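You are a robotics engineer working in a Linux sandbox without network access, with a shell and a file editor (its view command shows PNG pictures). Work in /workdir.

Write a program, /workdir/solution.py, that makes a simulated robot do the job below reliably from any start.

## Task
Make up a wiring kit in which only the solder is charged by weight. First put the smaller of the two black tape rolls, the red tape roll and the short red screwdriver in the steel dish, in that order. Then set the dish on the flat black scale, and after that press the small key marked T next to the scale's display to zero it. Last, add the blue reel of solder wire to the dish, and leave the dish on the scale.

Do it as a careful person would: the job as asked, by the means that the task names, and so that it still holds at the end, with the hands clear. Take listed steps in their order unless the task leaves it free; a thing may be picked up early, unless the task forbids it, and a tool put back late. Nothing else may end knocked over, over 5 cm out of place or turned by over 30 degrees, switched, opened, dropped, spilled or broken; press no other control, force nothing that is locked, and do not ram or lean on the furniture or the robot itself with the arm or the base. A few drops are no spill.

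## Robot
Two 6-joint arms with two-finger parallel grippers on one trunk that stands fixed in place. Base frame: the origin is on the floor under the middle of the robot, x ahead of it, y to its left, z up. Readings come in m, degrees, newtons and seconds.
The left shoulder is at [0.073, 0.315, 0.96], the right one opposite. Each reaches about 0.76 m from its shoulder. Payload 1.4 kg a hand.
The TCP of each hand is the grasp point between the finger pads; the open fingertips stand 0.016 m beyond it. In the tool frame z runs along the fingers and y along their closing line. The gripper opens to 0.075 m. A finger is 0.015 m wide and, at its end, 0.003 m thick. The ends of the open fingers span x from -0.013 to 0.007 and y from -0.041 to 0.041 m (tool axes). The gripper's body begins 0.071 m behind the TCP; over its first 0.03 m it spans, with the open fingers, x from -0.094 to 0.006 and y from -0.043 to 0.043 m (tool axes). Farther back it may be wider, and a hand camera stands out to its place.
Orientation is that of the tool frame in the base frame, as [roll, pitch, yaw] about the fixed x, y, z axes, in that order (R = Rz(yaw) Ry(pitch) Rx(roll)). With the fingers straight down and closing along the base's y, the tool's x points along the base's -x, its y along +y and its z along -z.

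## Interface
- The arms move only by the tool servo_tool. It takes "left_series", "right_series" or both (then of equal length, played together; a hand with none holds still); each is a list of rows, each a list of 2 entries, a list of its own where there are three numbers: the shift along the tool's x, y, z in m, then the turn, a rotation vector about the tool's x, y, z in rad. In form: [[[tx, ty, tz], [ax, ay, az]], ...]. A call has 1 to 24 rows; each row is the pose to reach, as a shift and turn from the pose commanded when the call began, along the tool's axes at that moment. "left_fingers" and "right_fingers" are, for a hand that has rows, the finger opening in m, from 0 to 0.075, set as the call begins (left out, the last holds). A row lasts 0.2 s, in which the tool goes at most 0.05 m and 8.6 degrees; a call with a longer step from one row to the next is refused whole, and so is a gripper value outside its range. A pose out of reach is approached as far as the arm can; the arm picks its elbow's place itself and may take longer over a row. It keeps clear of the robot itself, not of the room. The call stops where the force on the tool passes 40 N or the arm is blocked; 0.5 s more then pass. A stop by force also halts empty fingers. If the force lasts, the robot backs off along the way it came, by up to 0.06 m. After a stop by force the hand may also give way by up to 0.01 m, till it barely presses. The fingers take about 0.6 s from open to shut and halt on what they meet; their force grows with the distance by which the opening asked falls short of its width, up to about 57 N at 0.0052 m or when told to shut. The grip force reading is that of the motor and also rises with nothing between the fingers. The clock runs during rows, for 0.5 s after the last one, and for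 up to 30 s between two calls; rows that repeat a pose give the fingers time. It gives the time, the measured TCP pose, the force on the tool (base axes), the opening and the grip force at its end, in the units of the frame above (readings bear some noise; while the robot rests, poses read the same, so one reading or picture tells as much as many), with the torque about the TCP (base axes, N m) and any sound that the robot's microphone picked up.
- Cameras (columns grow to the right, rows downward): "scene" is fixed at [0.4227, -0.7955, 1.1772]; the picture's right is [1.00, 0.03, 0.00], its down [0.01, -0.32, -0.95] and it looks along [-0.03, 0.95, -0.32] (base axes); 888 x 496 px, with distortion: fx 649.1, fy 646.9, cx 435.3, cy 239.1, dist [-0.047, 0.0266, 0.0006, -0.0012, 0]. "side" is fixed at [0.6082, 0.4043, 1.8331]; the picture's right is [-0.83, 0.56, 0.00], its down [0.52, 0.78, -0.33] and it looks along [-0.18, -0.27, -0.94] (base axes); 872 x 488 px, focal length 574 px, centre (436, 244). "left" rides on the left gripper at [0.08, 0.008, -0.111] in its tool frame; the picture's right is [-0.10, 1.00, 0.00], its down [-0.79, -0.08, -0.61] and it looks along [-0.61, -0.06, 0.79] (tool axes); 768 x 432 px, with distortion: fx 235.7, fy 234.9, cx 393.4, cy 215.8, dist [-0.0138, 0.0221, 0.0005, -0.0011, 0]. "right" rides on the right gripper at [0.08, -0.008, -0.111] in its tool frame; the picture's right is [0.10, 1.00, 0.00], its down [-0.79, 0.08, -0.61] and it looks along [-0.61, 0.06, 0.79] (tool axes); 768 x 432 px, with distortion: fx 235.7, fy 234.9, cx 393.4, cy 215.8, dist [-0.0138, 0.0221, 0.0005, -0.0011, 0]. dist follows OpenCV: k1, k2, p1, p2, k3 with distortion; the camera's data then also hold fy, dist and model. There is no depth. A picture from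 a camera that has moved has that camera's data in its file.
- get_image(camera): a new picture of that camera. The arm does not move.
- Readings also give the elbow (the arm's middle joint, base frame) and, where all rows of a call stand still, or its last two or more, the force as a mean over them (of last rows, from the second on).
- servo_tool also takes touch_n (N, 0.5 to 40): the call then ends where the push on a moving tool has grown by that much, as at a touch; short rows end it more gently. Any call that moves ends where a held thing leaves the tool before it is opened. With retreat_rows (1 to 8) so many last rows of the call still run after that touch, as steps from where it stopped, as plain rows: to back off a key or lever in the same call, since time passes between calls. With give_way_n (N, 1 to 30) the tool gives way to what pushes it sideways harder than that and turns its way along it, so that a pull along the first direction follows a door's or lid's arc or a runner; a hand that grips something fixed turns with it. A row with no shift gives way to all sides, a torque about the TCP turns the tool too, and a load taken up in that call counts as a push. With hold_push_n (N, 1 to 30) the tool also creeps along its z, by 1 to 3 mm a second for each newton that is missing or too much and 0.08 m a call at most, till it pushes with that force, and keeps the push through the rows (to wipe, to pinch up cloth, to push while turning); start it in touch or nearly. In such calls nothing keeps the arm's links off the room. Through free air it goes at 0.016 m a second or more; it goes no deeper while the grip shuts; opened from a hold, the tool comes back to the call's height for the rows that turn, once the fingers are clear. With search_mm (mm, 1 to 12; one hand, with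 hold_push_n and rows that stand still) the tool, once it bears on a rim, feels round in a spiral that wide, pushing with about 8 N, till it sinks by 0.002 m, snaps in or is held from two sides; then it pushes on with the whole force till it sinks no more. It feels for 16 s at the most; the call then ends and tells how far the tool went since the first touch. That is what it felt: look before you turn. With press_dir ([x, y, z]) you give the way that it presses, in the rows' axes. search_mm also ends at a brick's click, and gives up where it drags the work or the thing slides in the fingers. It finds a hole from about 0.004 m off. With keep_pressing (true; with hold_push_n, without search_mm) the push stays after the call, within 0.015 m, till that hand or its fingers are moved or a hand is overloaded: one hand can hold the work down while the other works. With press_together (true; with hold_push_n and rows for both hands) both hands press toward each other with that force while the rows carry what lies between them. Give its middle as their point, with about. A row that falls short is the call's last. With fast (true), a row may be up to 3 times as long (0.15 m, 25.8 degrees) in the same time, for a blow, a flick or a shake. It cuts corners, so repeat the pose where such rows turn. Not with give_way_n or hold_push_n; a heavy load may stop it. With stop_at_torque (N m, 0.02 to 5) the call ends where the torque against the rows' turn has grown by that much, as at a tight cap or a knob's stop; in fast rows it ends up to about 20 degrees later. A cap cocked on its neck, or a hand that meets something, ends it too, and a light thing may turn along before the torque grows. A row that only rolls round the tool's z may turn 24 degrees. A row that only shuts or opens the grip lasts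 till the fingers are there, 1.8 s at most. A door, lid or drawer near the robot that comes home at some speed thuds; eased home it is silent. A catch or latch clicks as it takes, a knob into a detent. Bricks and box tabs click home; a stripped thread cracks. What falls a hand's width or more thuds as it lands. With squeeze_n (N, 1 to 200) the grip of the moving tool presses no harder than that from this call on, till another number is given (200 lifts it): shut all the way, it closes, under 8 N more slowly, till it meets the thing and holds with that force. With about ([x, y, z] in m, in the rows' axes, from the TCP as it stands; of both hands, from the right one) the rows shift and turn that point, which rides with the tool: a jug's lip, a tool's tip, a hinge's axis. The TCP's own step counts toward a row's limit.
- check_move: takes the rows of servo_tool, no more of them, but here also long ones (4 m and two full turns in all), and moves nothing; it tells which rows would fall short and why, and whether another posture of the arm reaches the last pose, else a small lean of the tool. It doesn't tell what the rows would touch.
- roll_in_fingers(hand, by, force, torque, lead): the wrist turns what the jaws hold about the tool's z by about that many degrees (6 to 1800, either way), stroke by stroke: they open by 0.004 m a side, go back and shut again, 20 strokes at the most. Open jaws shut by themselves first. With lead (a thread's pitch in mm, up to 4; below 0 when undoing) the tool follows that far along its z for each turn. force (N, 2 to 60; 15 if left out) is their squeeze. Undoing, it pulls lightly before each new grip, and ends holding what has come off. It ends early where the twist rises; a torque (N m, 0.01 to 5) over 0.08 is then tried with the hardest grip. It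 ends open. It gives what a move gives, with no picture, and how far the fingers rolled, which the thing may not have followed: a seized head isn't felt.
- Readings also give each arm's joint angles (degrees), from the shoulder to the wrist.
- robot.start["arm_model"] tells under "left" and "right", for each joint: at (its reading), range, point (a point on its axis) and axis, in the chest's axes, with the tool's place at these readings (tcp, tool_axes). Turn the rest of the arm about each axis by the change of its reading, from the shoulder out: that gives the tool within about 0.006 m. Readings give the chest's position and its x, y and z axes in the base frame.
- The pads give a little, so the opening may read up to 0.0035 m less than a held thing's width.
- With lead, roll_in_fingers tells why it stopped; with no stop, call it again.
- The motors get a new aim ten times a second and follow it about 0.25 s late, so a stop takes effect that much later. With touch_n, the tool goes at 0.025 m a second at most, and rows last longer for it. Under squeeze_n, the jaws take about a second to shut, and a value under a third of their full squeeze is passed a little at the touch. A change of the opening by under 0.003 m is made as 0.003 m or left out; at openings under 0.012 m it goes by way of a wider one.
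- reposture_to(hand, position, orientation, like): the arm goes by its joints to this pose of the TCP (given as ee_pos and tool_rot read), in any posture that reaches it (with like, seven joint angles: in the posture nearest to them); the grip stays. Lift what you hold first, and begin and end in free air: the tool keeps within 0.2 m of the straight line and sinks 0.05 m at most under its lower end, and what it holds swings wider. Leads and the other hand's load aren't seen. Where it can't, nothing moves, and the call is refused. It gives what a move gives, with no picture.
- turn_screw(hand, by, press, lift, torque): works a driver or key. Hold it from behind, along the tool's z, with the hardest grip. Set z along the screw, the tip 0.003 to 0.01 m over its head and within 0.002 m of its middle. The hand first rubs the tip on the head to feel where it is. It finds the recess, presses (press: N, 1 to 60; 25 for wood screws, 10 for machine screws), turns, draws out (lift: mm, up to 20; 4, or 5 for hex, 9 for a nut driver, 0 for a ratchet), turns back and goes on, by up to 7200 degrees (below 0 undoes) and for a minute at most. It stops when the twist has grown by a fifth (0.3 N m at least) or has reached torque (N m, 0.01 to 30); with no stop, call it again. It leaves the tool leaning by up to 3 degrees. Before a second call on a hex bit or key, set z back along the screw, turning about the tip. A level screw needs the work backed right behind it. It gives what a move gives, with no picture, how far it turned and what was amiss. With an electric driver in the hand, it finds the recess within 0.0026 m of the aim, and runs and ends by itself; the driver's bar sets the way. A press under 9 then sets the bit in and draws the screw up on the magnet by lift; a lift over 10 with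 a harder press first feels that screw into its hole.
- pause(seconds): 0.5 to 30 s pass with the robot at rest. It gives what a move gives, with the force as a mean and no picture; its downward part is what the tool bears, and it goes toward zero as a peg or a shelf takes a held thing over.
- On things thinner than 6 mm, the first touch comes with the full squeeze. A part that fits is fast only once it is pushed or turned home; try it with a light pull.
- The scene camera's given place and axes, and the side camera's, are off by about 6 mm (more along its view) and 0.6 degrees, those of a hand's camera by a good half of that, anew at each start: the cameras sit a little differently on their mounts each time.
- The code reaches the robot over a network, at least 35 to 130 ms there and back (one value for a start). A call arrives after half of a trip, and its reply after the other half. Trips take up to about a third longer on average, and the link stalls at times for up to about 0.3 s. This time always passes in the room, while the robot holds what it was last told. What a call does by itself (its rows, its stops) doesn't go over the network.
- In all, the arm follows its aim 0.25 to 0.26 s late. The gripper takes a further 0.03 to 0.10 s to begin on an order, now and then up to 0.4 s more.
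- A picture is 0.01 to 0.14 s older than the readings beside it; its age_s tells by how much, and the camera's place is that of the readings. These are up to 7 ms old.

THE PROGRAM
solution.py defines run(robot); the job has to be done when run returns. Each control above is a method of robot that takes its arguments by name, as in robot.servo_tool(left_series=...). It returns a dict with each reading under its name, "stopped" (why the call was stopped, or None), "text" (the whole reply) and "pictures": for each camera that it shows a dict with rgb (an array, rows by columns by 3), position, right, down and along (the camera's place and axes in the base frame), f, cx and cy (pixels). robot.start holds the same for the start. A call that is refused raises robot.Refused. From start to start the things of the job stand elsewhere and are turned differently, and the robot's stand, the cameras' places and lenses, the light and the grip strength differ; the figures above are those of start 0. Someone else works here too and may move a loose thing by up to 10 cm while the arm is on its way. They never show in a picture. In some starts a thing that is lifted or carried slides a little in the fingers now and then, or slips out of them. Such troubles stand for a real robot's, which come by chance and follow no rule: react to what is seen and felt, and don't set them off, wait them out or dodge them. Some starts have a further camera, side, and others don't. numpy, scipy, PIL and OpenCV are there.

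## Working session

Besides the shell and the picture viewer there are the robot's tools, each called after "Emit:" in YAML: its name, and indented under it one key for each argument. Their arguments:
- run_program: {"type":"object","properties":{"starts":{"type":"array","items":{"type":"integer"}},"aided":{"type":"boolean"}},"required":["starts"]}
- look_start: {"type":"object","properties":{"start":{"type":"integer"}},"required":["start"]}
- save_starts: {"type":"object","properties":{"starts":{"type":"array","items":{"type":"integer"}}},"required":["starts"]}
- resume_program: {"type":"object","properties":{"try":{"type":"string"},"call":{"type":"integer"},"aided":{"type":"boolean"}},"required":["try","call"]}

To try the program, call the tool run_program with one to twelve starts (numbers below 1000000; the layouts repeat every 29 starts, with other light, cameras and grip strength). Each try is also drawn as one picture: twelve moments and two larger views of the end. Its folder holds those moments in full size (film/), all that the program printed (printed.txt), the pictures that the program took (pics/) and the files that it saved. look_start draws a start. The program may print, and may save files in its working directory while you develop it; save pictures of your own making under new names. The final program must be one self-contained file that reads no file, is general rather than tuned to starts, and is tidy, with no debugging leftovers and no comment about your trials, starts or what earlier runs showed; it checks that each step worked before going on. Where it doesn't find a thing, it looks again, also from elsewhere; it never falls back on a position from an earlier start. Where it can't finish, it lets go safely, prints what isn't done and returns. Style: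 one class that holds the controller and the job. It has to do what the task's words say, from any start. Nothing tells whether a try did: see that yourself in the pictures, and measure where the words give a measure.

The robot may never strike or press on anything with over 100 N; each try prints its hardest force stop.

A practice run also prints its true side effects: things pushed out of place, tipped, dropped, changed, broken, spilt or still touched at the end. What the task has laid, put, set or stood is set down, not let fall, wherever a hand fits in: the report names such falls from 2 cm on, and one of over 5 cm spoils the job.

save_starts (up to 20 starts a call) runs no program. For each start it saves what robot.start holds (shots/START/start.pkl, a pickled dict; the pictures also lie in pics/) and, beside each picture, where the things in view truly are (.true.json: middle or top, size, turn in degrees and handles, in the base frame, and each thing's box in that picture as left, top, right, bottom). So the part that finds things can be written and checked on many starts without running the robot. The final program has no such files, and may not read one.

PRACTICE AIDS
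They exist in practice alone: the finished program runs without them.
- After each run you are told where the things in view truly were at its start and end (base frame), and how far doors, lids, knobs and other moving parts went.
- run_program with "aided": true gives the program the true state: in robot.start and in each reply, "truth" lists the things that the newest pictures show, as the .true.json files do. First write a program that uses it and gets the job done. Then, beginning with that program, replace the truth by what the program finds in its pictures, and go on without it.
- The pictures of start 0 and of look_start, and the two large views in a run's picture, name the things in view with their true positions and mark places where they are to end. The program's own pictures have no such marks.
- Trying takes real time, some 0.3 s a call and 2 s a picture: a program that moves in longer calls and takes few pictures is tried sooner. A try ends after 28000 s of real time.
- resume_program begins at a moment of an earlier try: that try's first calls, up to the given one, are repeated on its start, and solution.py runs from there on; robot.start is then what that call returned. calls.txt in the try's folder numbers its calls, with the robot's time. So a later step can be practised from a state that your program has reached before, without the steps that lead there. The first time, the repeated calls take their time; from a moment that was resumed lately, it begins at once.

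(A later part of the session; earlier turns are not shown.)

```bash
cd /workdir; cat src/f_motion.py src/g_plan.py
```

```text
class WiringKit:
    """The controller and the job."""

    def __init__(self, robot):
        self.robot, self.reply = robot, robot.start
        chest = make_pose(np.transpose(self.reply["chest axes"]), self.reply["chest position"])
        self.arms = {}
        for hand in SIDES:
            arm = self.arms[hand] = read_arm(self.reply["arm_model"][hand], chest)
            arm.command = self.reading(hand)
            arm.mount = np.linalg.inv(arm.command) @ camera_pose(self.reply["pictures"][hand])
            arm.errors, arm.residual = np.zeros(18), np.zeros(6)
        self.bench, self.clutter, self.landmarks = NOMINAL_BENCH, None, None
        self.poses, self.missing, self.hidden, self.outward = {}, set(THINGS), set(), None
        self.active, self.target, self.held, self.zeroed = None, None, None, False
        self.failed, self.mishaps = [], 0

    # ---------------------------------------------------------------- motion

    def reading(self, hand):
        rotation = Rotation.from_euler("xyz", self.reply[hand + "_tool_rot"], degrees=True)
        return make_pose(rotation.as_matrix(), self.reply[hand + "_ee_pos"])

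    def angles(self, hand):
        return np.radians(self.reply[hand + "_joint angles"])[JOINTS]

    def gap(self, hand):
        return self.reply[hand + "_finger_gap"]

    def tool(self, hand):
        """Where the tool truly is."""
        arm = self.arms[hand]
        return nudged(true_tool(arm, self.angles(hand), self.reading(hand), arm.errors), arm.residual)

    def holds(self, hand):
        return self.held is not None and self.held.hand == hand

    def above(self, hand, poses, height):
        """The poses so much higher: straight up with a load, else along the fingers' faces."""
        across = poses[..., :3, 1] * (not self.holds(hand))
        way = UP - across * across[..., 2:]
        return shifted(poses, height * way / way[..., 2:])

    def command_for(self, hand, poses):
        """What the arm must be told so that the tool, with what it holds, truly comes to these poses."""
        arm = self.arms[hand]
        poses = nudged(poses, -arm.residual)
        angles = inverse(arm, poses)[0]
        errors = joint_errors(arm, angles, arm.errors) + (load_sag(arm, angles, self.held) if self.holds(hand) else 0)
        return forward(arm, angles - errors)[0] @ np.linalg.inv(forward(arm, angles)[0]) @ poses

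    def send(self, hand, rows, **options):
        """One call of the servo. Returns what went amiss, if anything did."""
        arm, self.active = self.arms[hand], hand
        steps = difference(rows, arm.command).reshape(-1, 2, 3) @ arm.command[:3, :3]
        self.reply = self.robot.servo_tool(**{hand + "_series": steps.tolist()}, **options)
        if self.reply["stopped"]:
            arm.command = self.reading(hand)
            return self.reply["stopped"]
        if "out of reach" in self.reply["text"]:
            arm.command = self.command_for(hand, self.tool(hand))
            return f"the {hand} arm fell short"
        arm.command = rows[-1]
        return None

    def servo(self, hand, commands, speed):
        """Lead the commanded pose through these poses, easing in and out."""
        arm = self.arms[hand]
        corners = np.concatenate([[arm.command], commands])
        legs = difference(corners[1:], corners[:-1])
        marks = np.r_[0, np.cumsum(np.maximum(norm(legs[:, :3], axis=1), 0.35 * norm(legs[:, 3:], axis=1)) + 1e-9)]
        count = int(1.25 * marks[-1] / (0.2 * speed)) + 1
        time = np.arange(1, count + 1) / count
        place = np.interp(marks[-1] * (time - 0.25 * np.sin(2 * np.pi * time) / (2 * np.pi)), marks, range(len(marks)))
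        leg = np.minimum(place.astype(int), len(legs) - 1)
        rows = nudged(corners[leg], legs[leg] * (place - leg)[:, None])
        margins = inverse(arm, np.r_[[arm.command], rows])[1]
        if margins.min() < min(margins[0], 0.5) - 0.1:
            self.fail(commands[-1], f"the way is out of the {hand} arm's reach")
        for batch in np.array_split(rows, -(-count // 24)):
            trouble = self.send(hand, batch)
            if trouble:
                self.hold_still(hand)
                self.fail(commands[-1], trouble)

    def hold_still(self, hand):
        """After a stop the arm's command is not known: give it the one that keeps the tool where it is."""
        pose = self.command_for(hand, self.tool(hand))
        angles = Rotation.from_matrix(pose[:3, :3]).as_euler("xyz", degrees=True)
        self.reply = self.robot.reposture_to(hand=hand, position=pose[:3, 3].tolist(), orientation=angles.tolist(),
                                             like=self.reply[hand + "_joint angles"])
        self.arms[hand].command = pose

    def fingers(self, hand, opening):
        """Set the opening. Closing jaws can end the call early; the gap tells how it went."""
        self.send(hand, self.arms[hand].command[None], **{hand + "_fingers": float(np.clip(opening, 0, OPEN))})

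    def settle(self, hand, goal, tolerance=0.0015, push=FIRM):
        """Make up for the soft joints till the tool is at the goal or bears lightly on something. Returns the rest."""
        arm = self.arms[hand]
        for _ in range(7):
            error = difference(goal, self.tool(hand))
            lag = difference(arm.command, self.command_for(hand, self.tool(hand)))[:3]
            if np.abs(error * [1, 1, 1, 0.06, 0.06, 0.06]).max() < tolerance or lag @ unit(error[:3]) > push:
                break
            self.servo(hand, [nudged(arm.command, error)], 0.05)
        return difference(goal, self.tool(hand))[:3]

    def arc(self, hand, start, end):
        """Poses on the way from start to end when all joints turn evenly, which never leads out of reach."""
        first, last = inverse(self.arms[hand], np.array([start, end]))[0]
        return forward(self.arms[hand], np.linspace(first, last, WAYPOINTS))[0]

    def level_way(self, hand, start, end):
        """Poses on the straight way from start to end that keep a load level while the wrist rolls evenly."""
        shares = np.linspace(0, 1, WAYPOINTS)
        places = np.linspace(start[:3, 3], end[:3, 3], WAYPOINTS)
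        azimuth = bearing(places - self.arms[hand].points[0])
        rolls = wrapped(bearing(np.array([start, end])[:, :3, 1]) - 90 - azimuth[[0, -1]])
        headings = azimuth + np.interp(shares, [0, 1], rolls)
        first, last = level_pose([0, 0, 0], -headings[[0, -1]]) @ [start, end]
        return make_pose((level_pose([0, 0, 0], headings) @ blend(first, last, shares[:, None]))[:, :3, :3], places)

    def swing(self, hand, goal):
        """Go straight to a pose above all clutter."""
        self.servo(hand, self.command_for(hand, self.arc(hand, self.tool(hand), goal)[1:]), 0.18)

    def park(self, hand):
        """Bring a hand out of the way, round the things on the bench once these are known."""
        parked = tool_pose(PARKED[hand][:3], *PARKED[hand][3:])
        if norm(self.tool(hand)[:3, 3] - parked[:3, 3]) > 0.07:
            move = self.swing if self.clutter is None else self.travel
            move(hand, parked)

    # ----------------------------------------------------------- calibration

    def picture(self, hand):
        """A picture from the hand's camera, with its pose as far as it is known."""
        arm = self.arms[hand]
        shot = self.robot.get_image(camera=hand)["pictures"][hand]
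        lens = np.array([[shot["f"], 0, shot["cx"]], [0, shot.get("fy", shot["f"]), shot["cy"]], [0, 0, 1]])
        view = Record(hand=hand, rgb=np.asarray(shot["rgb"], np.uint8), lens=lens, mount=arm.mount,
                      dist=np.array(shot.get("dist", [0] * 5), float), angles=self.angles(hand),
                      reading=camera_pose(shot) @ np.linalg.inv(arm.mount))
        view.pose = true_camera(arm, view, arm.errors)
        view.clear = clear_part(view, nudged(arm.mount, arm.errors[12:]), gripper_parts(self.gap(hand)) + self.load(hand))
        arm.view = view
        return view

    def survey(self, variant):
        """Picture the bench from both hands; each variant does so from other places."""
        views = []
        for hand in SIDES:
            self.park(hand)
        for hand, arm in self.arms.items():
            for place in SURVEY[hand] + variant * np.array([-0.025, 0, 0, 15, 0, 0]):
                self.swing(hand, tool_pose(place[:3], *place[3:]))
                views.append(self.picture(hand))
            self.park(hand)
            arm.tips = find_fingertips([view for view in views if view.hand == hand])
        return views

    def model_misfit(self, views, errors):
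        """How badly these arm errors explain the cameras' poses and the fingertips, in units of the spreads."""
        misfits, extras = [], []
        for (hand, arm), own in zip(self.arms.items(), errors.reshape(2, -1)):
            mine = [view for view in views if view.hand == hand]
            stack = Record(mount=arm.mount, angles=np.array([view.angles for view in mine]),
                           reading=np.array([view.reading for view in mine]))
            misfits.append(difference(np.array([view.pose for view in mine]), true_camera(arm, stack, own)) / POSE_SPREAD)
            extras += [own / ERROR_SPREAD, ray_misfit(nudged(arm.mount, own[12:]), arm.tips, FINGERTIPS)[0] / 1.5]
        return np.concatenate([part.ravel() for part in misfits + extras])

    def calibrate(self, views):
        """Fit the cameras' poses, the landmarks that they share and the errors of both arms together."""
        features = [find_features(view, self.bench) for view in views]
        picture, landmark = link_features(features)
        used = landmark >= 0
        picture, landmark = picture[used], landmark[used]
        rays, places, looks = (np.concatenate([getattr(found, key) for found in features])[used]
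                               for key in ("rays", "places", "looks"))
        count, size = landmark.max() + 1, 6 * len(views)
        points, errors = np.zeros((count, 3)), np.zeros(36)
        points[landmark] = places
        for turn in range(36):
            poses = np.array([view.pose for view in views])
            misfit, by_camera, by_point = ray_misfit(poses[picture], rays, points[landmark])
            weight = (1 + (norm(misfit, axis=1) / max(1.4, 40 * 0.8 ** turn)) ** 2)[:, None, None] ** -0.5
            by_camera, by_point, weighted = by_camera * weight, by_point * weight, (misfit * weight[:, 0]).ravel()
            firmness = np.tile((10 + 1e5 * 0.6 ** turn) * np.eye(3), (count, 1, 1))
            np.add.at(firmness, landmark, np.swapaxes(by_point, 1, 2) @ by_point)
            give = block_matrix(np.linalg.inv(firmness), np.arange(count), count)
            by_camera = block_matrix(by_camera, picture, len(views) + 6)
            by_point = block_matrix(by_point, landmark, count)
            coupling, pull = by_camera.T @ by_point, by_point.T @ weighted
            model, by_error = slopes(lambda trial: self.model_misfit(views, trial), errors)
            by_model = np.c_[np.eye(len(model), size) / np.tile(POSE_SPREAD, len(views)), by_error]
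            normal = (by_camera.T @ by_camera - coupling @ give @ coupling.T).toarray() + by_model.T @ by_model
            step = -np.linalg.solve(normal, by_camera.T @ weighted - coupling @ (give @ pull) + by_model.T @ model)
            points -= (give @ (pull + coupling.T @ step)).reshape(-1, 3)
            errors += step[size:]
            for view, pose in zip(views, nudged(poses, step[:size].reshape(-1, 6))):
                view.pose = pose
        for arm, own in zip(self.arms.values(), errors.reshape(2, -1)):
            arm.errors = own
        for view in views:
            view.clear = clear_part(view, nudged(view.mount, self.arms[view.hand].errors[12:]), gripper_parts(OPEN))
        fits = norm(misfit, axis=1) < 2.5
        fits &= np.bincount(landmark[fits], minlength=count)[landmark] >= 3
        self.landmarks = Record(points=points[landmark[fits]], looks=looks[fits])
        self.bench = np.percentile(self.landmarks.points[:, 2], 8)       # most of them lie on things

    def look(self, hand):
        """A picture whose pose is fixed by the landmarks in it; this also corrects the arm's model here."""
        arm, view = self.arms[hand], self.picture(hand)
        expected = view.pose
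        found, marks = find_features(view, self.bench), self.landmarks
        towards = unit(marks.points - expected[:3, 3]) @ expected[:3, :3]
        likeness = (found.looks @ marks.looks.T) * (found.rays @ towards.T > np.cos(0.06))
        alike = likeness.max(1) > 0.9
        rays, points = found.rays[alike], marks.points[likeness.argmax(1)[alike]]
        for turn in range(15):
            misfit, by_camera, _ = ray_misfit(view.pose, rays, points)
            weight = 0.5 / (1 + (norm(misfit, axis=1) / max(2.5, 20 * 0.75 ** turn)) ** 2)[:, None, None]
            rows = np.r_[(by_camera * weight).reshape(-1, 6), np.diag(0.5 / POSE_SPREAD)]
            misfits = np.r_[(misfit * weight[:, 0]).ravel(), difference(view.pose, expected) * 0.5 / POSE_SPREAD]
            view.pose = nudged(view.pose, -np.linalg.lstsq(rows, misfits, rcond=None)[0])
        to_tool = np.linalg.inv(nudged(arm.mount, arm.errors[12:]))
        arm.residual = difference(view.pose @ to_tool, expected @ to_tool)
        view.support = int((norm(misfit, axis=1) < 3).sum())
        add_channels(view, self.bench)
        return view

    # -------------------------------------------------------------- planning

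    def contents(self):
        """The things that lie in the dish."""
        loose = [name for name in KIT + ["reel"] if not (self.held and self.held.name == name)]
        return [name for name in loose if norm((self.poses[name] - self.poses["dish"])[:2, 3]) < DISH_RIM - 0.01]

    def dish_on_scale(self):
        middle = (np.linalg.inv(self.poses["scale"]) @ self.poses["dish"])[:3, 3] - SCALE_MIDDLE
        return (np.abs(middle[:2] - [0, 0.02]) < 0.045).all()

    def load(self, hand):
        """A list with the points of what this hand holds, in the tool frame."""
        return [transform(self.held.pose, THINGS[self.held.name].solid)] if self.holds(hand) else []

    def outline(self, hand, gap):
        return np.concatenate([gripper_outline(gap)] + [points[::7] for points in self.load(hand)])

    def obstacles(self, *ignored):
        """The clutter and the things of the job, as far as they are at rest."""
        if self.held:
            ignored += (self.held.name, *(self.contents() if self.held.name == "dish" else []))
        solids = [transform(pose, THINGS[name].solid) for name, pose in self.poses.items() if name not in ignored]
        fence = fence_behind(self.poses["scale"], self.outward)
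        return KDTree(np.concatenate([self.clutter, fence] + solids), compact_nodes=False, balanced_tree=False)

    def strain(self, hand, poses):
        """A cost for poses near the joints' limits or with the elbow nearly straight; it soars out of reach."""
        angles, margin = inverse(self.arms[hand], poses)
        stretch = np.maximum(50 - np.degrees(angles[..., 2]), 0) / 10
        return stretch ** 2 + np.maximum(1 - margin / 12, 0) ** 2 * 3 + np.maximum(3 - margin, 0) * 5

    def goal_costs(self, hand, goals, gap, *ignored):
        """How awkward each goal is for the hand to come down to."""
        costs = np.maximum(self.strain(hand, goals), self.strain(hand, self.above(hand, goals, HOVER)))
        for failed in self.failed:
            costs += 3 * np.exp(-(norm(difference(goals, failed) * [20, 20, 20, 2, 2, 2], axis=1)) ** 2)
        near = costs < costs.min() + 30
        outline = self.outline(hand, gap)
        margins = np.where(outline[:, 2] < -0.06, 0.035, 0.018)         # wider for the gripper's body and camera
        costs[near] += crowding(goals[near], outline, self.obstacles(*ignored), self.bench, margins).sum(1)
        return np.where(near, costs, np.inf)

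    def travel(self, hand, goal):
        """Go up, across and down to the goal: an empty hand above the clutter, a load no higher than it must."""
        arm, start, loaded = self.arms[hand], self.tool(hand), self.holds(hand)
        way = (self.level_way if loaded and self.held.name == "dish" else self.arc)(hand, start, goal)
        line = np.r_[[start] * 3, way[:-1], [goal] * 4]
        raised = np.r_[0.25, 0.5, 0.75, np.ones(WAYPOINTS), 2 / 3, 1 / 3, 0][:, None]
        lowest = min(start[2, 3], goal[2, 3])
        rise, pull = lattice(np.arange(0, 0.15, 0.015), [0, 0.03, 0.07]).T[:, :, None, None]
        inward = unit((arm.points[0] - line[:, :3, 3]) * [1, 1, 0])
        paths = shifted(line, raised * (np.maximum(lowest + rise - line[:, 2:3, 3], 0) * UP + pull * inward))
        margin, detour = (0.04, 15) if loaded else (0.055, 8)
        costs = self.strain(hand, paths).max(1) + detour * (rise + pull).ravel()
        closeness = crowding(paths, self.outline(hand, self.gap(hand)), self.obstacles(), self.bench, margin)
        costs += (2.5 * closeness.max(2) + closeness.sum(2) / 10).sum(1)
        if not loaded:                                          # thin cords stand up among the clutter, unmapped
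            sweeps = norm(np.diff(paths[..., :2, 3], axis=1), axis=2)
            costs += 200 * (sweeps * np.maximum(self.bench + 0.16 - paths[:, 1:, 2, 3], 0)).sum(1)
        self.servo(hand, self.command_for(hand, paths[costs.argmin()]), 0.08 if loaded else 0.15)

    def viewpoint(self, hand, target, radius, earlier):
        """A free pose from which the hand's camera sees the target well, from another side than the earlier views."""
        arm, tool = self.arms[hand], self.tool(hand)
        spread = np.linspace(-0.14, 0.14, 8)
        places = lattice(target[0] + spread, target[1] + spread, self.bench + np.array([0.14, 0.18]))[:, None]
        turns = bearing(target - arm.points[0]) + np.arange(-90, 91, 30)
        if self.holds(hand):
            turns = level_pose([0, 0, 0], turns - bearing(tool[:3, 1]) + 90) @ tool
        else:
            turns = tool_pose([0, 0, 0], *lattice(turns, [0, 15, 30], [-25, 0, 25]).T)
        poses = make_pose(turns[:, :3, :3], places).reshape(-1, 4, 4)
        camera = Record(pose=arm.mount, lens=arm.view.lens, dist=arm.view.dist, rgb=arm.view.rgb)
        clear = clear_part(camera, arm.mount, gripper_parts(self.gap(hand)) + self.load(hand))
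        seen = sample(clear, project(camera, transform(np.linalg.inv(poses), target + ring(radius + 0.01, 12)))).mean(1)
        offsets = (poses @ arm.mount)[:, :3, 3] - target
        costs = -4 * seen ** 3 * np.sqrt(view_worth(offsets))
        costs += 0.3 * norm(difference(poses, tool) * [3, 3, 3, 1, 1, 1], axis=1)
        for view in earlier:
            costs += 8 * np.maximum(0.55 - norm(unit(offsets) - unit(view.pose[:3, 3] - target), axis=1), 0)
        costs += self.strain(hand, poses)
        best = np.argsort(costs)[:800]
        poses, obstacles = poses[best], self.obstacles()
        costs = costs[best] + crowding(poses, self.outline(hand, self.gap(hand)), obstacles, self.bench, 0.04).sum(1)
        sight = target + offsets[best, None] * np.linspace(0.3, 0.8, 12)[:, None]
        costs += 2 * np.isfinite(obstacles.query(sight, distance_upper_bound=0.012)[0]).any(1)
        return poses[costs.argmin()]

    def nearest_hand(self, point):
        return min(SIDES, key=lambda hand: norm(self.arms[hand].points[0] - point))

    def plan_grasp(self, name):
        """Hand, pose and opening to take a thing from its sides, with the fingertips just over what it lies on."""
        thing, pose = THINGS[name], self.poses[name]
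        hand, opening = self.nearest_hand(self.poses["dish"][:3, 3]), min(2 * thing.radius + 0.02, OPEN)
        if thing.turns == 1:
            angles = lattice(np.arange(0, 360, 10), np.arange(0, 45, 8), [0])
        else:
            angles = lattice(bearing(pose[:3, 0]) + np.array([-5, 0, 5, 180]), np.arange(0, 58, 3), np.arange(-12, 13, 6))
        turns = tool_pose([0, 0, 0], *angles.T)
        tips = transform(turns, lattice([FINGER[0][1], FINGER_BACK], [-opening / 2, opening / 2], [FINGER[0][0]]) - PAD)[..., 2].min(1)
        middle = pose[:3, 3] + (0.004 * pose[:3, 0] if thing.turns > 1 else 0)
        clearance = 0.007 if name == "red tape" else 0.004      # a cord lies against this roll
        grasps = shifted(turns, middle + np.outer(clearance - thing.height - tips, UP) - turns[:, :3, :3] @ PAD)
        costs = self.goal_costs(hand, grasps, opening, name) + (angles[:, 1] / 30) ** 2 + (angles[:, 2] / 12) ** 2
        if name == "reel":
            wire = transform(np.linalg.inv(grasps) @ pose, WIRE)
            room = np.maximum(thing.radius - np.abs(wire[..., 1]), wire[..., 0] - FINGER_BACK).min(1)
            costs += (np.maximum(0.02 - room, 0) / 0.005) ** 2
        return hand, grasps[costs.argmin()], opening

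    def pinches(self, dish):
        """Poses with the dish's wall between the fingers: a row for each place on the rim, a column for each grip."""
        around, side, lean = np.moveaxis(lattice(np.arange(0, 360, 15), [-1, 1], np.arange(0, 31, 10)).reshape(24, -1, 3), -1, 0)
        depth = 0.0104 - 0.006 * np.sin(np.radians(lean[..., None]))
        wall = (np.interp(depth, [0, DISH_DEPTH], [DISH_RIM, DISH_FLOOR]) - 0.003) * direction(around) - depth * UP
        turns = tool_pose([0, 0, 0], around + 90 * side, lean, -DISH_FLARE * side)
        return dish @ shifted(turns, wall - turns[..., :3, :3] @ GRIP_MIDDLE)

    def plan_pinch(self):
        """Hand, pose and opening to take the dish by its wall such that it can be set on the scale as well."""
        opening, plans = 0.03, []
        here, there = self.pinches(self.poses["dish"]), self.pinches(self.seats_on_scale()[0, 0])
        for hand in SIDES:
            take, leave = (self.goal_costs(hand, poses.reshape(-1, 4, 4), opening, "dish").reshape(poses.shape[:2])
                           + self.strain(hand, shifted(poses, 0.08 * UP)) / 3 for poses in (here, there))
            costs = take + leave.min(0)
            plans.append((costs.min(), hand, here.reshape(-1, 4, 4)[costs.argmin()], opening))
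        return min(plans, key=lambda plan: plan[0])[1:]

    def seats_on_scale(self):
        """Poses for the dish on the scale, a little away from display and key: a row for each spot, a column for each turn."""
        spots = SCALE_MIDDLE + patch([0, -0.012], [0.015, 0.005, 0.025]) + THINGS["dish"].height * UP
        return level_pose(transform(self.poses["scale"], spots)[:, None], np.arange(0, 360, 10))

    def seats_in_dish(self, name):
        """Poses for a thing in the dish: the rolls side by side at its far wall, the screwdriver on them, the reel beside."""
        thing, dish = THINGS[name], self.poses["dish"]
        black, red = self.poses["black tape"][:3, 3], self.poses["red tape"][:3, 3]
        if name == "screwdriver":
            turns = bearing(black - red) + np.array([0, -8, 8])
            short = 0.007 * unit(red - black)                   # it slides on toward its blade as it touches down
            seats = np.r_[level_pose(red + short, turns), level_pose(black - short, turns + 180)]
            return shifted(seats, 0.015 * UP + 0.002 * unit((red + black - 2 * dish[:3, 3]) * [1, 1, 0]))
        spots = patch(*[np.arange(-0.045, 0.046, 0.001)] * 2)
        room = DISH_FLOOR - norm(spots, axis=1) + 0.009 * (name == "reel")      # the sloping wall guides it in
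        spots = transform(dish, spots + (thing.height - DISH_DEPTH) * UP)
        for other in self.contents():
            solid = transform(self.poses[other], THINGS[other].solid)
            room = np.minimum(room, cdist(spots[:, :2], solid[:, :2]).min(1))
        if name in ROLL_SIDES:
            wish = direction(bearing(dish[:3, 3]) + self.outward * ROLL_SIDES[name])
            room = np.minimum(room, thing.radius + 0.003) + 0.2 * spots @ wish
        elif room.max() < thing.radius - 0.004 and norm((self.poses["screwdriver"][:3, 3] - red)[:2]) > 0.03:
            return level_pose(red + thing.height * UP, np.arange(0, 360, 10))   # the screwdriver has taken its room
        return level_pose(spots[room.argmax()], np.arange(0, 360, 10))

    def plan_release(self, seats, *ignored):
        """Hand, pose and opening to leave the held thing at one of these poses."""
        hand = self.held.hand
        goals, opening = seats.reshape(-1, 4, 4) @ np.linalg.inv(self.held.pose), self.gap(hand) + 0.012
        costs = self.goal_costs(hand, goals, opening, *ignored) + 0.5 * norm(difference(goals, self.tool(hand))[:, 3:], axis=1)
        return hand, goals[costs.argmin()], opening

    def plan_press(self):
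        """Hand, pose and opening to set the shut fingers' tips on the key."""
        key = transform(self.poses["scale"], KEY[None])[0]
        hand, angles = self.nearest_hand(key), lattice(np.arange(0, 360, 15), [0, 8, 16, 24], [-16, -8, 0, 8, 16])
        turns = tool_pose([0, 0, 0], *angles.T)
        goals = shifted(turns, key - turns[:, :3, :3] @ [0.001, 0, FINGER[0][0]])
        costs = self.goal_costs(hand, goals, 0, "scale") + (norm(angles[:, 1:], axis=1) / 15) ** 2
        costs += crowding(goals, gripper_outline(0), self.obstacles("scale"), 0, 0.04).sum(1) / 4
        return hand, goals[costs.argmin()], 0
```

```bash
cd /workdir; cat src/h_job.py; cat build.py; cat tools/ed.py; cat exp/e2.py; cat tools/tracer.py; cat tools/dry.sh; cat tools/dry.py
```

```text
    # --------------------------------------------------------------- finding

    def seek(self):
        """Survey the bench, each time from new places, till all missing things are seen. Returns the views."""
        if self.held:
            self.put_back()
        views = []
        for variant in range(3):
            views = sorted(views + self.survey(variant), key=lambda view: view.hand)
            if self.landmarks is None:
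                self.calibrate(views)
            for view in views:
                add_channels(view, self.bench)
            for name in sorted(self.missing):
                pose, score = search(THINGS[name], views, region(*WORKSPACE, self.levels(name)[:2]))
                leniency = 0 if name in self.poses else 0.05 * variant      # at first, each must be on the bench
                if score > THINGS[name].sure - leniency:
                    self.poses[name] = pose
                    self.missing.remove(name)
            if not self.missing:
                return views
        if self.clutter is None or not self.missing <= set(self.contents()):
            raise LookupError("nowhere to be seen: " + ", ".join(sorted(self.missing)))
        print("Not on the bench, so taken to lie covered or upset in the dish:", ", ".join(sorted(self.missing)))
        self.hidden |= self.missing
        self.missing.clear()
        return views

    def take_stock(self):
        """Find the things of the job and map the rest."""
        views = self.seek()
        for name, tilt in (("dish", 0.02), ("scale", 0)):
            self.poses[name] = refine(THINGS[name].cues, self.poses[name], views, [0.001, 0.001, 0.002, tilt, tilt, 0])[0]
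        self.outward = np.sign(self.poses["scale"][1, 3] - self.poses["dish"][1, 3])
        self.clutter = find_clutter(views, self.bench)
        for name, pose in self.poses.items():
            distance = KDTree(transform(pose, THINGS[name].solid)[:, :2]).query(self.clutter[:, :2])[0]
            self.clutter = self.clutter[(distance > 0.007) | (self.clutter[:, 2] > pose[2, 3] + 0.04)]

    def levels(self, name):
        """Heights at which a thing's origin may be: on the bench, or on one or two flat things."""
        return self.bench + THINGS[name].height + np.array([0, 0.016, 0.033])

    def note_pose(self, name, pose):
        """Remember where a thing is; what it carries goes with it."""
        motion = pose @ np.linalg.inv(self.poses[name])
        carries = name == "dish" or name == "scale" and self.dish_on_scale()
        for each in {name, "dish", *self.contents()} if carries else {name}:
            self.poses[each] = motion @ self.poses[each]

    def confirm(self, name, view):
        """Whether this view shows the thing where it is thought to be; small shifts are taken over."""
        if name == "scale" and self.held:                       # the dish hides all but an edge or two
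            return refine(SCALE_OUTLINE, self.poses[name], [view], [0.003, 0.003, 0, 0, 0, 0])[1] > 0.35
        pose, score = refine(THINGS[name].cues, self.poses[name], [view], [0.002, 0.002, 0, 0, 0, 0])
        needed = 0.5 if self.held else {"screwdriver": 0.3, "dish": 0.45}.get(name, 0.5)      # seen at a flat angle
        if score < needed or norm(pose[:3, 3] - self.poses[name][:3, 3]) > 0.006:
            return False
        self.note_pose(name, blend(self.poses[name], pose, 0.7))
        return True

    def look_around(self, hand, place, radius, views):
        """Add a view of a place from a new side."""
        self.travel(hand, self.viewpoint(hand, place, radius, views))
        views.append(self.look(hand))

    def find(self, hand, name):
        """Look for a thing around its last known place from several sides, ever wider. Returns the views."""
        thing, before = THINGS[name], self.poses[name]
        views, middle, levels = [], before[:3, 3], self.levels(name)
        levels = np.r_[before[2, 3], levels[np.abs(levels - before[2, 3]) > 0.006]]
        for count in range(SIGHTS):
            self.look_around(hand, middle, thing.radius, views)
            reach = 0.13 + 0.04 * count
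            pose, score = search(thing, views, region(before[:2, 3] - reach, before[:2, 3] + reach, levels))
            if score > thing.sure:
                if count:
                    self.note_pose(name, make_pose(before[:3, :3], pose[:3, 3]) if name == "dish" else pose)
                    return views
                middle = pose[:3, 3]
        self.missing.add(name)
        raise RuntimeError(f"the {name} is not to be seen")

    def spot_in_dish(self, name, views):
        """Whether these views show a thing at its place in the dish or elsewhere in it; its pose is taken over."""
        thing = HEAPED[name]
        pose, score = refine(thing.cues, self.poses[name], views, [0.003, 0.003, 0, 0, 0, 0.1 * (thing.turns > 1)])
        places = region([-DISH_FLOOR] * 2, [DISH_FLOOR] * 2, thing.height - DISH_DEPTH + np.array([0, 0.014]))
        places = transform(self.poses["dish"], places[norm(places[:, :2], axis=1) < DISH_FLOOR - thing.radius + 0.01])
        if name == "screwdriver":                               # the red roll's wall looks much like its handle
            places = places[np.abs(norm(places[:, :2] - self.poses["red tape"][:2, 3], axis=1) - 0.025) > 0.013]
        elsewhere = search(thing, views, places)
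        if elsewhere[1] > score + (0.12 if score > thing.faint else 0):
            pose, score = elsewhere
        if score > thing.faint:
            self.poses[name] = pose
            self.missing.discard(name)
        return score > thing.faint

    def inspect_dish(self, hand):
        """Find the dish anew, and in it all that it should hold; glare can hide a thing from one side."""
        views = self.find(hand, "dish")
        unseen = {name for name in self.contents() if not self.spot_in_dish(name, views)} - self.hidden
        while unseen and len(views) < SIGHTS:
            self.look_around(hand, self.poses["dish"][:3, 3], DISH_RIM, views)
            unseen = {name for name in unseen if not self.spot_in_dish(name, views[-2:])}
        self.missing |= unseen
        if self.missing:
            raise RuntimeError("not to be seen in the dish: " + ", ".join(sorted(self.missing)))

    # -------------------------------------------------------------- handling

    def fail(self, goal, reason):
        """Give up this goal; later plans keep away from it."""
        self.failed.append(goal)
        raise RuntimeError(reason)

    def approach(self, name, plan):
        """Hover over the planned goal at a thing, make sure the thing is still there, and plan anew if it is not."""
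        self.target, trusted = name, False
        for _ in range(TRIES):
            hand, goal, opening = plan()
            before, hover = self.poses[name], self.above(hand, goal, HOVER)
            for other in SIDES:
                if other != hand:
                    self.park(other)
            self.travel(hand, hover)
            if not self.held:
                self.fingers(hand, opening)
            if norm(self.settle(hand, hover, 0.003)) > 0.02:
                self.fail(goal, f"the hand is held back on its way to the {name}")
            if self.confirm(name, self.look(hand)) or trusted:
                return hand, self.poses[name] @ np.linalg.inv(before) @ goal, opening
            self.find(hand, name)
            trusted = norm(self.poses[name][:3, 3] - before[:3, 3]) < 0.006
        raise RuntimeError(f"the {name} does not stay in its place")

    def lower(self, hand, goal, push):
        """Come down on the goal in short steps. Returns how far above it the tool was held up."""
        for height in (0.028, 0.012):
            self.settle(hand, self.above(hand, goal, height), 0.002, push)
        return -self.settle(hand, goal, push=push)[2]

    def rise(self, hand):
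        """Take up the weight of what the hand holds, then go up."""
        way = np.array([self.above(hand, self.tool(hand), height) for height in (0, HOVER + 0.005)])
        self.servo(hand, self.command_for(hand, way), 0.07 if self.holds(hand) and self.held.name == "dish" else 0.04)

    def pick(self, name, plan):
        """Take a thing and lift it, unless it is in the hand already."""
        if self.held:
            if self.held.name == name:
                return
            self.put_back()
        hand, goal, opening = self.approach(name, plan)
        self.zeroed &= name == "reel" or "reel" in self.contents()
        if self.lower(hand, goal, FIRM) > 0.007:
            self.fail(goal, f"the fingers meet something on the way to the {name}")
        width = 0.009 if name == "dish" else 2 * THINGS[name].radius
        for gap in (*np.linspace(width + 0.0035, width - 0.006, 4), 0):        # by and by, so that nothing is jolted
            self.fingers(hand, gap)
        if not max(width - 0.008, 0.0015) < self.gap(hand) < width + 0.0005:
            self.fingers(hand, opening)
            self.fail(goal, f"the fingers do not hold the {name} as they should")
        grip = np.linalg.inv(self.tool(hand)) @ self.poses[name]
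        grip[1, 3] *= name == "dish"
        self.held = Record(name=name, hand=hand, pose=grip, weight=THINGS[name].weight, troubled=False)
        self.rise(hand)
        self.check_grip()

    def check_grip(self):
        if self.gap(self.held.hand) < 0.0015:
            raise RuntimeError(f"the {self.held.name} has slipped out")

    def set_down(self, hand, goal, opening, allowance):
        """Lower the held thing till it rests, at most so far above the goal; let it take its weight and leave it."""
        self.check_grip()
        name = self.held.name
        if self.lower(hand, shifted(goal, -0.002 * UP), FIRM if name == "dish" else GENTLE) > allowance:
            self.fail(goal, f"the {name} meets something on its way down")
        self.note_pose(name, goal @ self.held.pose)
        self.held = None
        self.servo(hand, [self.command_for(hand, self.tool(hand))], 0.03)
        self.fingers(hand, opening)
        self.rise(hand)
        self.fingers(hand, OPEN)

    def put_back(self):
        """Set the held thing down where it was taken."""
        hand, goal, opening = self.plan_release(self.poses[self.held.name])
        self.travel(hand, shifted(goal, HOVER * UP))
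        self.set_down(hand, goal, opening, np.inf)

    def recover(self):
        """After a mishap: get the hand clear, and look again for what it has lost or was heading for."""
        hand, name = self.active, self.target
        if self.held and self.gap(hand) < 0.0015:
            name = self.held.name
            below = (self.tool(hand) @ self.held.pose)[:3, 3] - self.poses[name][:3, 3]
            self.note_pose(name, shifted(self.poses[name], below * [1, 1, 0]))
            self.held = None
        if not self.held and self.gap(hand) > 0.0015:
            self.fingers(hand, self.gap(hand) + 0.01)
        if self.tool(hand)[2, 3] < self.bench + 0.1:
            self.rise(hand)
        if not self.held:
            self.fingers(hand, OPEN)
        elif self.held.troubled and self.held.name != "dish":
            name = self.held.name
            self.put_back()
        else:
            self.held.troubled = True
        if name in self.missing or self.held and self.held.name == name:
            return
        if name == "dish":
            self.inspect_dish(hand)
        else:
            self.find(hand, name)

    # --------------------------------------------------------------- the job

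    def put_in_dish(self, name):
        self.pick(name, lambda: self.plan_grasp(name))
        hand, goal, opening = self.approach("dish", lambda: self.plan_release(self.seats_in_dish(name)))
        self.set_down(hand, goal, opening, 0.024)
        self.inspect_dish(hand)

    def move_dish(self):
        self.pick("dish", self.plan_pinch)
        hand, goal, _ = self.approach("scale", lambda: self.plan_release(self.seats_on_scale(), "scale"))
        self.set_down(hand, goal, 0.03, 0.05)
        self.target = "dish"
        self.inspect_dish(hand)
        if not self.dish_on_scale():
            raise RuntimeError("the dish does not stand on the scale")

    def zero_scale(self):
        hand, goal, _ = self.approach("scale", self.plan_press)
        self.lower(hand, shifted(goal, 0.004 * UP), FIRM)
        self.settle(hand, shifted(goal, -0.008 * UP))
        self.rise(hand)
        self.fingers(hand, OPEN)
        views = []
        while not self.zeroed:
            if len(views) == 3:
                self.fail(goal, "the display does not show zero")
            self.look_around(hand, self.poses["scale"][:3, 3], 0.03, views)
            self.zeroed = shows_zero(self.poses["scale"], views[-1])
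        self.target = "dish"
        self.inspect_dish(hand)

    def undone(self):
        """The steps that are still to do, in their order."""
        inside = [] if self.clutter is None else self.contents()
        steps = {"find the " + ", ".join(sorted(self.missing)): self.seek} if self.missing else {}
        steps |= {f"put the {name} in the dish": partial(self.put_in_dish, name) for name in KIT if name not in inside}
        if self.clutter is None or not self.dish_on_scale():
            steps["set the dish on the scale"] = self.move_dish
        if not self.zeroed:
            steps["zero the scale"] = self.zero_scale
        if "reel" not in inside:
            steps["add the solder reel to the dish"] = partial(self.put_in_dish, "reel")
        return steps

    def attempt(self, action):
        """Whether an action ran through; if not, say why."""
        try:
            action()
        except (RuntimeError, LookupError, self.robot.Refused) as mishap:
            print("Mishap:", mishap)
            self.mishaps += MISHAPS if isinstance(mishap, LookupError) else 1
            return False
        return True

    def work(self):
        if self.attempt(self.take_stock):
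            while self.undone() and self.mishaps < MISHAPS:
                if not self.attempt(next(iter(self.undone().values()))):
                    self.attempt(self.recover)
            if self.held:
                self.attempt(self.put_back)
            for hand in SIDES:
                self.attempt(partial(self.park, hand))
        print("Not done: " + "; ".join(self.undone()) if self.undone() else "The wiring kit is made up.")


def run(robot):
    WiringKit(robot).work()
"""build.py [experiment.py]: solution.py = parts (+ recorder and experiment)"""
import sys, glob
src=''.join(open(f).read() for f in sorted(glob.glob('/workdir/src/*.py')))
open('/workdir/core.py','w').write(src)
if len(sys.argv)>1:
    if sys.argv[1]=='-': sys.exit()
    src+='\n\nimport sys; sys.path.insert(0,"/workdir/tools")\nfrom hook import Recorder\n'+open(sys.argv[1]).read()
open('/workdir/solution.py','w').write(src)
def sub(p,*pairs):
    s=open(p).read()
    for a,b in pairs:
        assert s.count(a)==1,(p,a,s.count(a))
        s=s.replace(a,b)
    open(p,'w').write(s)
def between(p,a,b,new):
    s=open(p).read(); i=s.index(a); j=s.index(b,i); open(p,'w').write(s[:i]+new+s[j:])
from tracer import traced
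def run(robot):
    traced(globals(),robot,Recorder,lambda k:k.work())
# development only: logs the steps of the job
import numpy as np, pickle, time, sys, traceback
def install(K,R,G):
    """wrap methods of class K with logging to recorder R; G: globals of the solution"""
    looks=[]; depth=[0]
    def fp(p):
        z=p[:3,2]; h=G['bearing'](p[:3,1])-90
        return f'({p[0,3]:.4f},{p[1,3]:.4f},{p[2,3]:.4f} h{G["wrapped"](h):.0f} lean{np.degrees(np.arcsin(np.clip(z@G["direction"](h),-1,1))):.0f} tilt{-np.degrees(np.arcsin(np.clip(z@G["direction"](h+90),-1,1))):.0f})'
    def f(a):
        if isinstance(a,np.ndarray):
            if a.shape==(4,4): return fp(a) if a[2,2]<0 else f'[{a[0,3]:.4f},{a[1,3]:.4f},{a[2,3]:.4f} y{G["bearing"](a[:3,0]):.0f} t{np.degrees(a[0,2]):.0f},{np.degrees(a[1,2]):.0f}]'
            return str((a*1000).round(1)) if a.size<=6 else f'<{a.shape}>'
        if isinstance(a,(tuple,)): return ' '.join(f(x) for x in a)
        if isinstance(a,list): return f'<{len(a)}>'
        if isinstance(a,(float,np.floating)): return f'{a:.4f}'
        if isinstance(a,(str,bool,int,np.bool_)): return str(a)
        return ''
    def wrap(name,extra=None,before=False):
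        if not hasattr(K,name): return
        g=getattr(K,name)
        def w(s,*a,**k):
            if before: R.note(' '*depth[0]+'>'+name,f(a))
            depth[0]+=1; n=len(R.log)
            try: r=g(s,*a,**k)
            except RuntimeError as e:
                R.note(' '*depth[0]+name,'RAISED',e); raise
            finally: depth[0]-=1
            if not before or extra: R.note(' '*depth[0]+name,f(a),'->',f(r),extra(s,a,r,len(R.log)-n) if extra else '')
            return r
        setattr(K,name,w)
    def lag(s,a,r,n):
        h=a[0]; return f'n={n} lag={f(G["difference"](s.arms[h].command,s.reading(h))[:3])} F={s.reply[h+"_contact_force"]}'
    def look(s,a,r,n):
        d={k:v for k,v in vars(r).items() if k not in('rgb','channels','clear')}
        d.update(call=len(R.log)-1,gap=s.gap(a[0]),load=s.load(a[0]),held=s.held,poses=dict(s.poses),truth=dict(R.truth),errors=s.arms[a[0]].errors,tool=s.tool(a[0]),bench=s.bench,index=sum(1 for x in R.log if x[0]=='get_image'))
        if s.held: d['held']=G['Record'](**vars(s.held))
        looks.append(d); return f'#{len(looks)-1} q3={np.degrees(r.angles[2]):.0f} res={(s.arms[a[0]].residual*[1e3,1e3,1e3,57,57,57]).round(1)}'
    def stock(s,a,r,n):
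        for n,p in s.poses.items(): R.note('  ',n,f(p))
        pickle.dump(dict(poses=s.poses,clutter=s.clutter,bench=s.bench,landmarks=s.landmarks,errors={h:s.arms[h].errors for h in s.arms},outward=s.outward),open('stock.pkl','wb'))
        return f'bench {s.bench:.4f}'
    for n in 'put_in_dish move_dish zero_scale pick set_down approach recover put_back inspect_dish'.split(): wrap(n,before=True)
    for n in 'plan_grasp plan_pinch plan_release plan_press lower confirm'.split(): wrap(n)
    wrap('travel',lambda s,a,r,n:f'n={n} off={f(G["difference"](s.tool(a[0]),a[1])[:3])}')
    wrap('settle',lag); wrap('look',look); wrap('take_stock',stock); wrap('fingers',lambda s,a,r,n:f'gap {s.gap(a[0])} {s.reply[a[0]+"_gripper_force"]}')
    wrap('find',lambda s,a,r,n:f(s.poses[a[1]]),True); wrap('measure_grip',lambda s,a,r,n:f(s.tool(s.held.hand)@s.held.pose) if s.held else 'lost')
    names={id(t.cues):n for n,t in G['THINGS'].items()}
    inside=[0]
    def wrapf(name):
        g=G[name]
        def w(*a):
            inside[0]+=1; r=g(*a); inside[0]-=1
            if not inside[0]:
                cues=a[0].cues if name=='search' else a[0]
                R.note(' '*depth[0]+name,names.get(id(cues),'?'),f(r[0]),f'{r[1]:.2f}',(f'shift {f(r[0][:3,3]-a[1][:3,3])}' if name=='refine' else f'views {len(a[1])}'))
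            return r
        G[name]=w
    wrapf('search'); wrapf('refine'); G['print']=lambda *a:(print(*a),R.note('PRINT',*a))
    return looks
def traced(G,robot,Recorder,body):
    R=Recorder(robot); K=G['WiringKit']; looks=install(K,R,G)
    try: body(K(R))
    except Exception: R.note(traceback.format_exc()); print(traceback.format_exc()[-300:])
    finally: R.save(); pickle.dump(looks,open('looks.pkl','wb'))
python3 /tmp/dry.py runs/$1 2>&1 | grep  'plan\|REACH\|PRINT\|Err\|look' | sed 's/ \+/ /g; s/res=.*//; s/0\.\([0-9]\{3\}\)[0-9]/.\1/g'| cut -c1-150 | awk '/look/{printf " %s",$6; next}{printf "\n%s",$0}'
import sys; sys.path[:0]=['/workdir/tools']
from dev import *; import tracer
run=sys.argv[1]
R,k0,V=calibrated(run)
D=Dry(R.start); D.log=[]; D.truth={}; t0=time.time(); D.note=lambda *a: print(f'{time.time()-t0:.0f}s',*a) if 'settle' not in a[0] and 'fingers' not in a[0] else 0
K=WiringKit; core.STIFFNESS=1e9
def look(s,h):
    a=s.arms[h]; a.view=V[0]; return Record(pose=s.tool(h)@a.mount,support=0,angles=s.angles(h))
K.look=look; K.confirm=lambda *a:True; K.grips=lambda *a:True
def fingers(s,h,o): D.r[h+'_finger_gap']=o or D.r[h+'_finger_gap']-.001; D.r[h+'_gripper_force']=0; s.reply=D.r
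K.fingers=fingers
op=K.pick
def pick(s,n,p): op(s,n,p); fingers(s,s.held.hand,2*THINGS[n].radius*(n!='dish'))

def find(s,h,n):
    W=[]
    for i in range(2): s.travel(h,s.viewpoint(h,s.poses[n][:3,3],THINGS[n].radius,W)); W.append(s.look(h))
K.find=find
K.survey=lambda s,v:V; K.inspect_dish=lambda s,h:s.find(h,'dish'); core.shows_zero=lambda *a:True
def cal(s,v):
    s.landmarks=k0.landmarks; s.bench=k0.bench
    for h in HANDS: s.park(h); s.arms[h].view=V[0]
K.calibrate=cal
F=os.path.abspath(run+'/found3.pkl'); memo=pickle.load(open(F,'rb')) if os.path.exists(F) else {}; osr=core.search
def srch(t,*a):
    n=[k for k in THINGS if THINGS[k] is t][0]
    if n not in memo: memo[n]=osr(t,*a); pickle.dump(memo,open(F,'wb'))
    return memo[n]
core.search=srch
os.chdir('/tmp'); tracer.install(K,D,vars(core))
k=K(D); k.work()
pickle.dump(D.path,open('/tmp/path.pkl','wb'))
```

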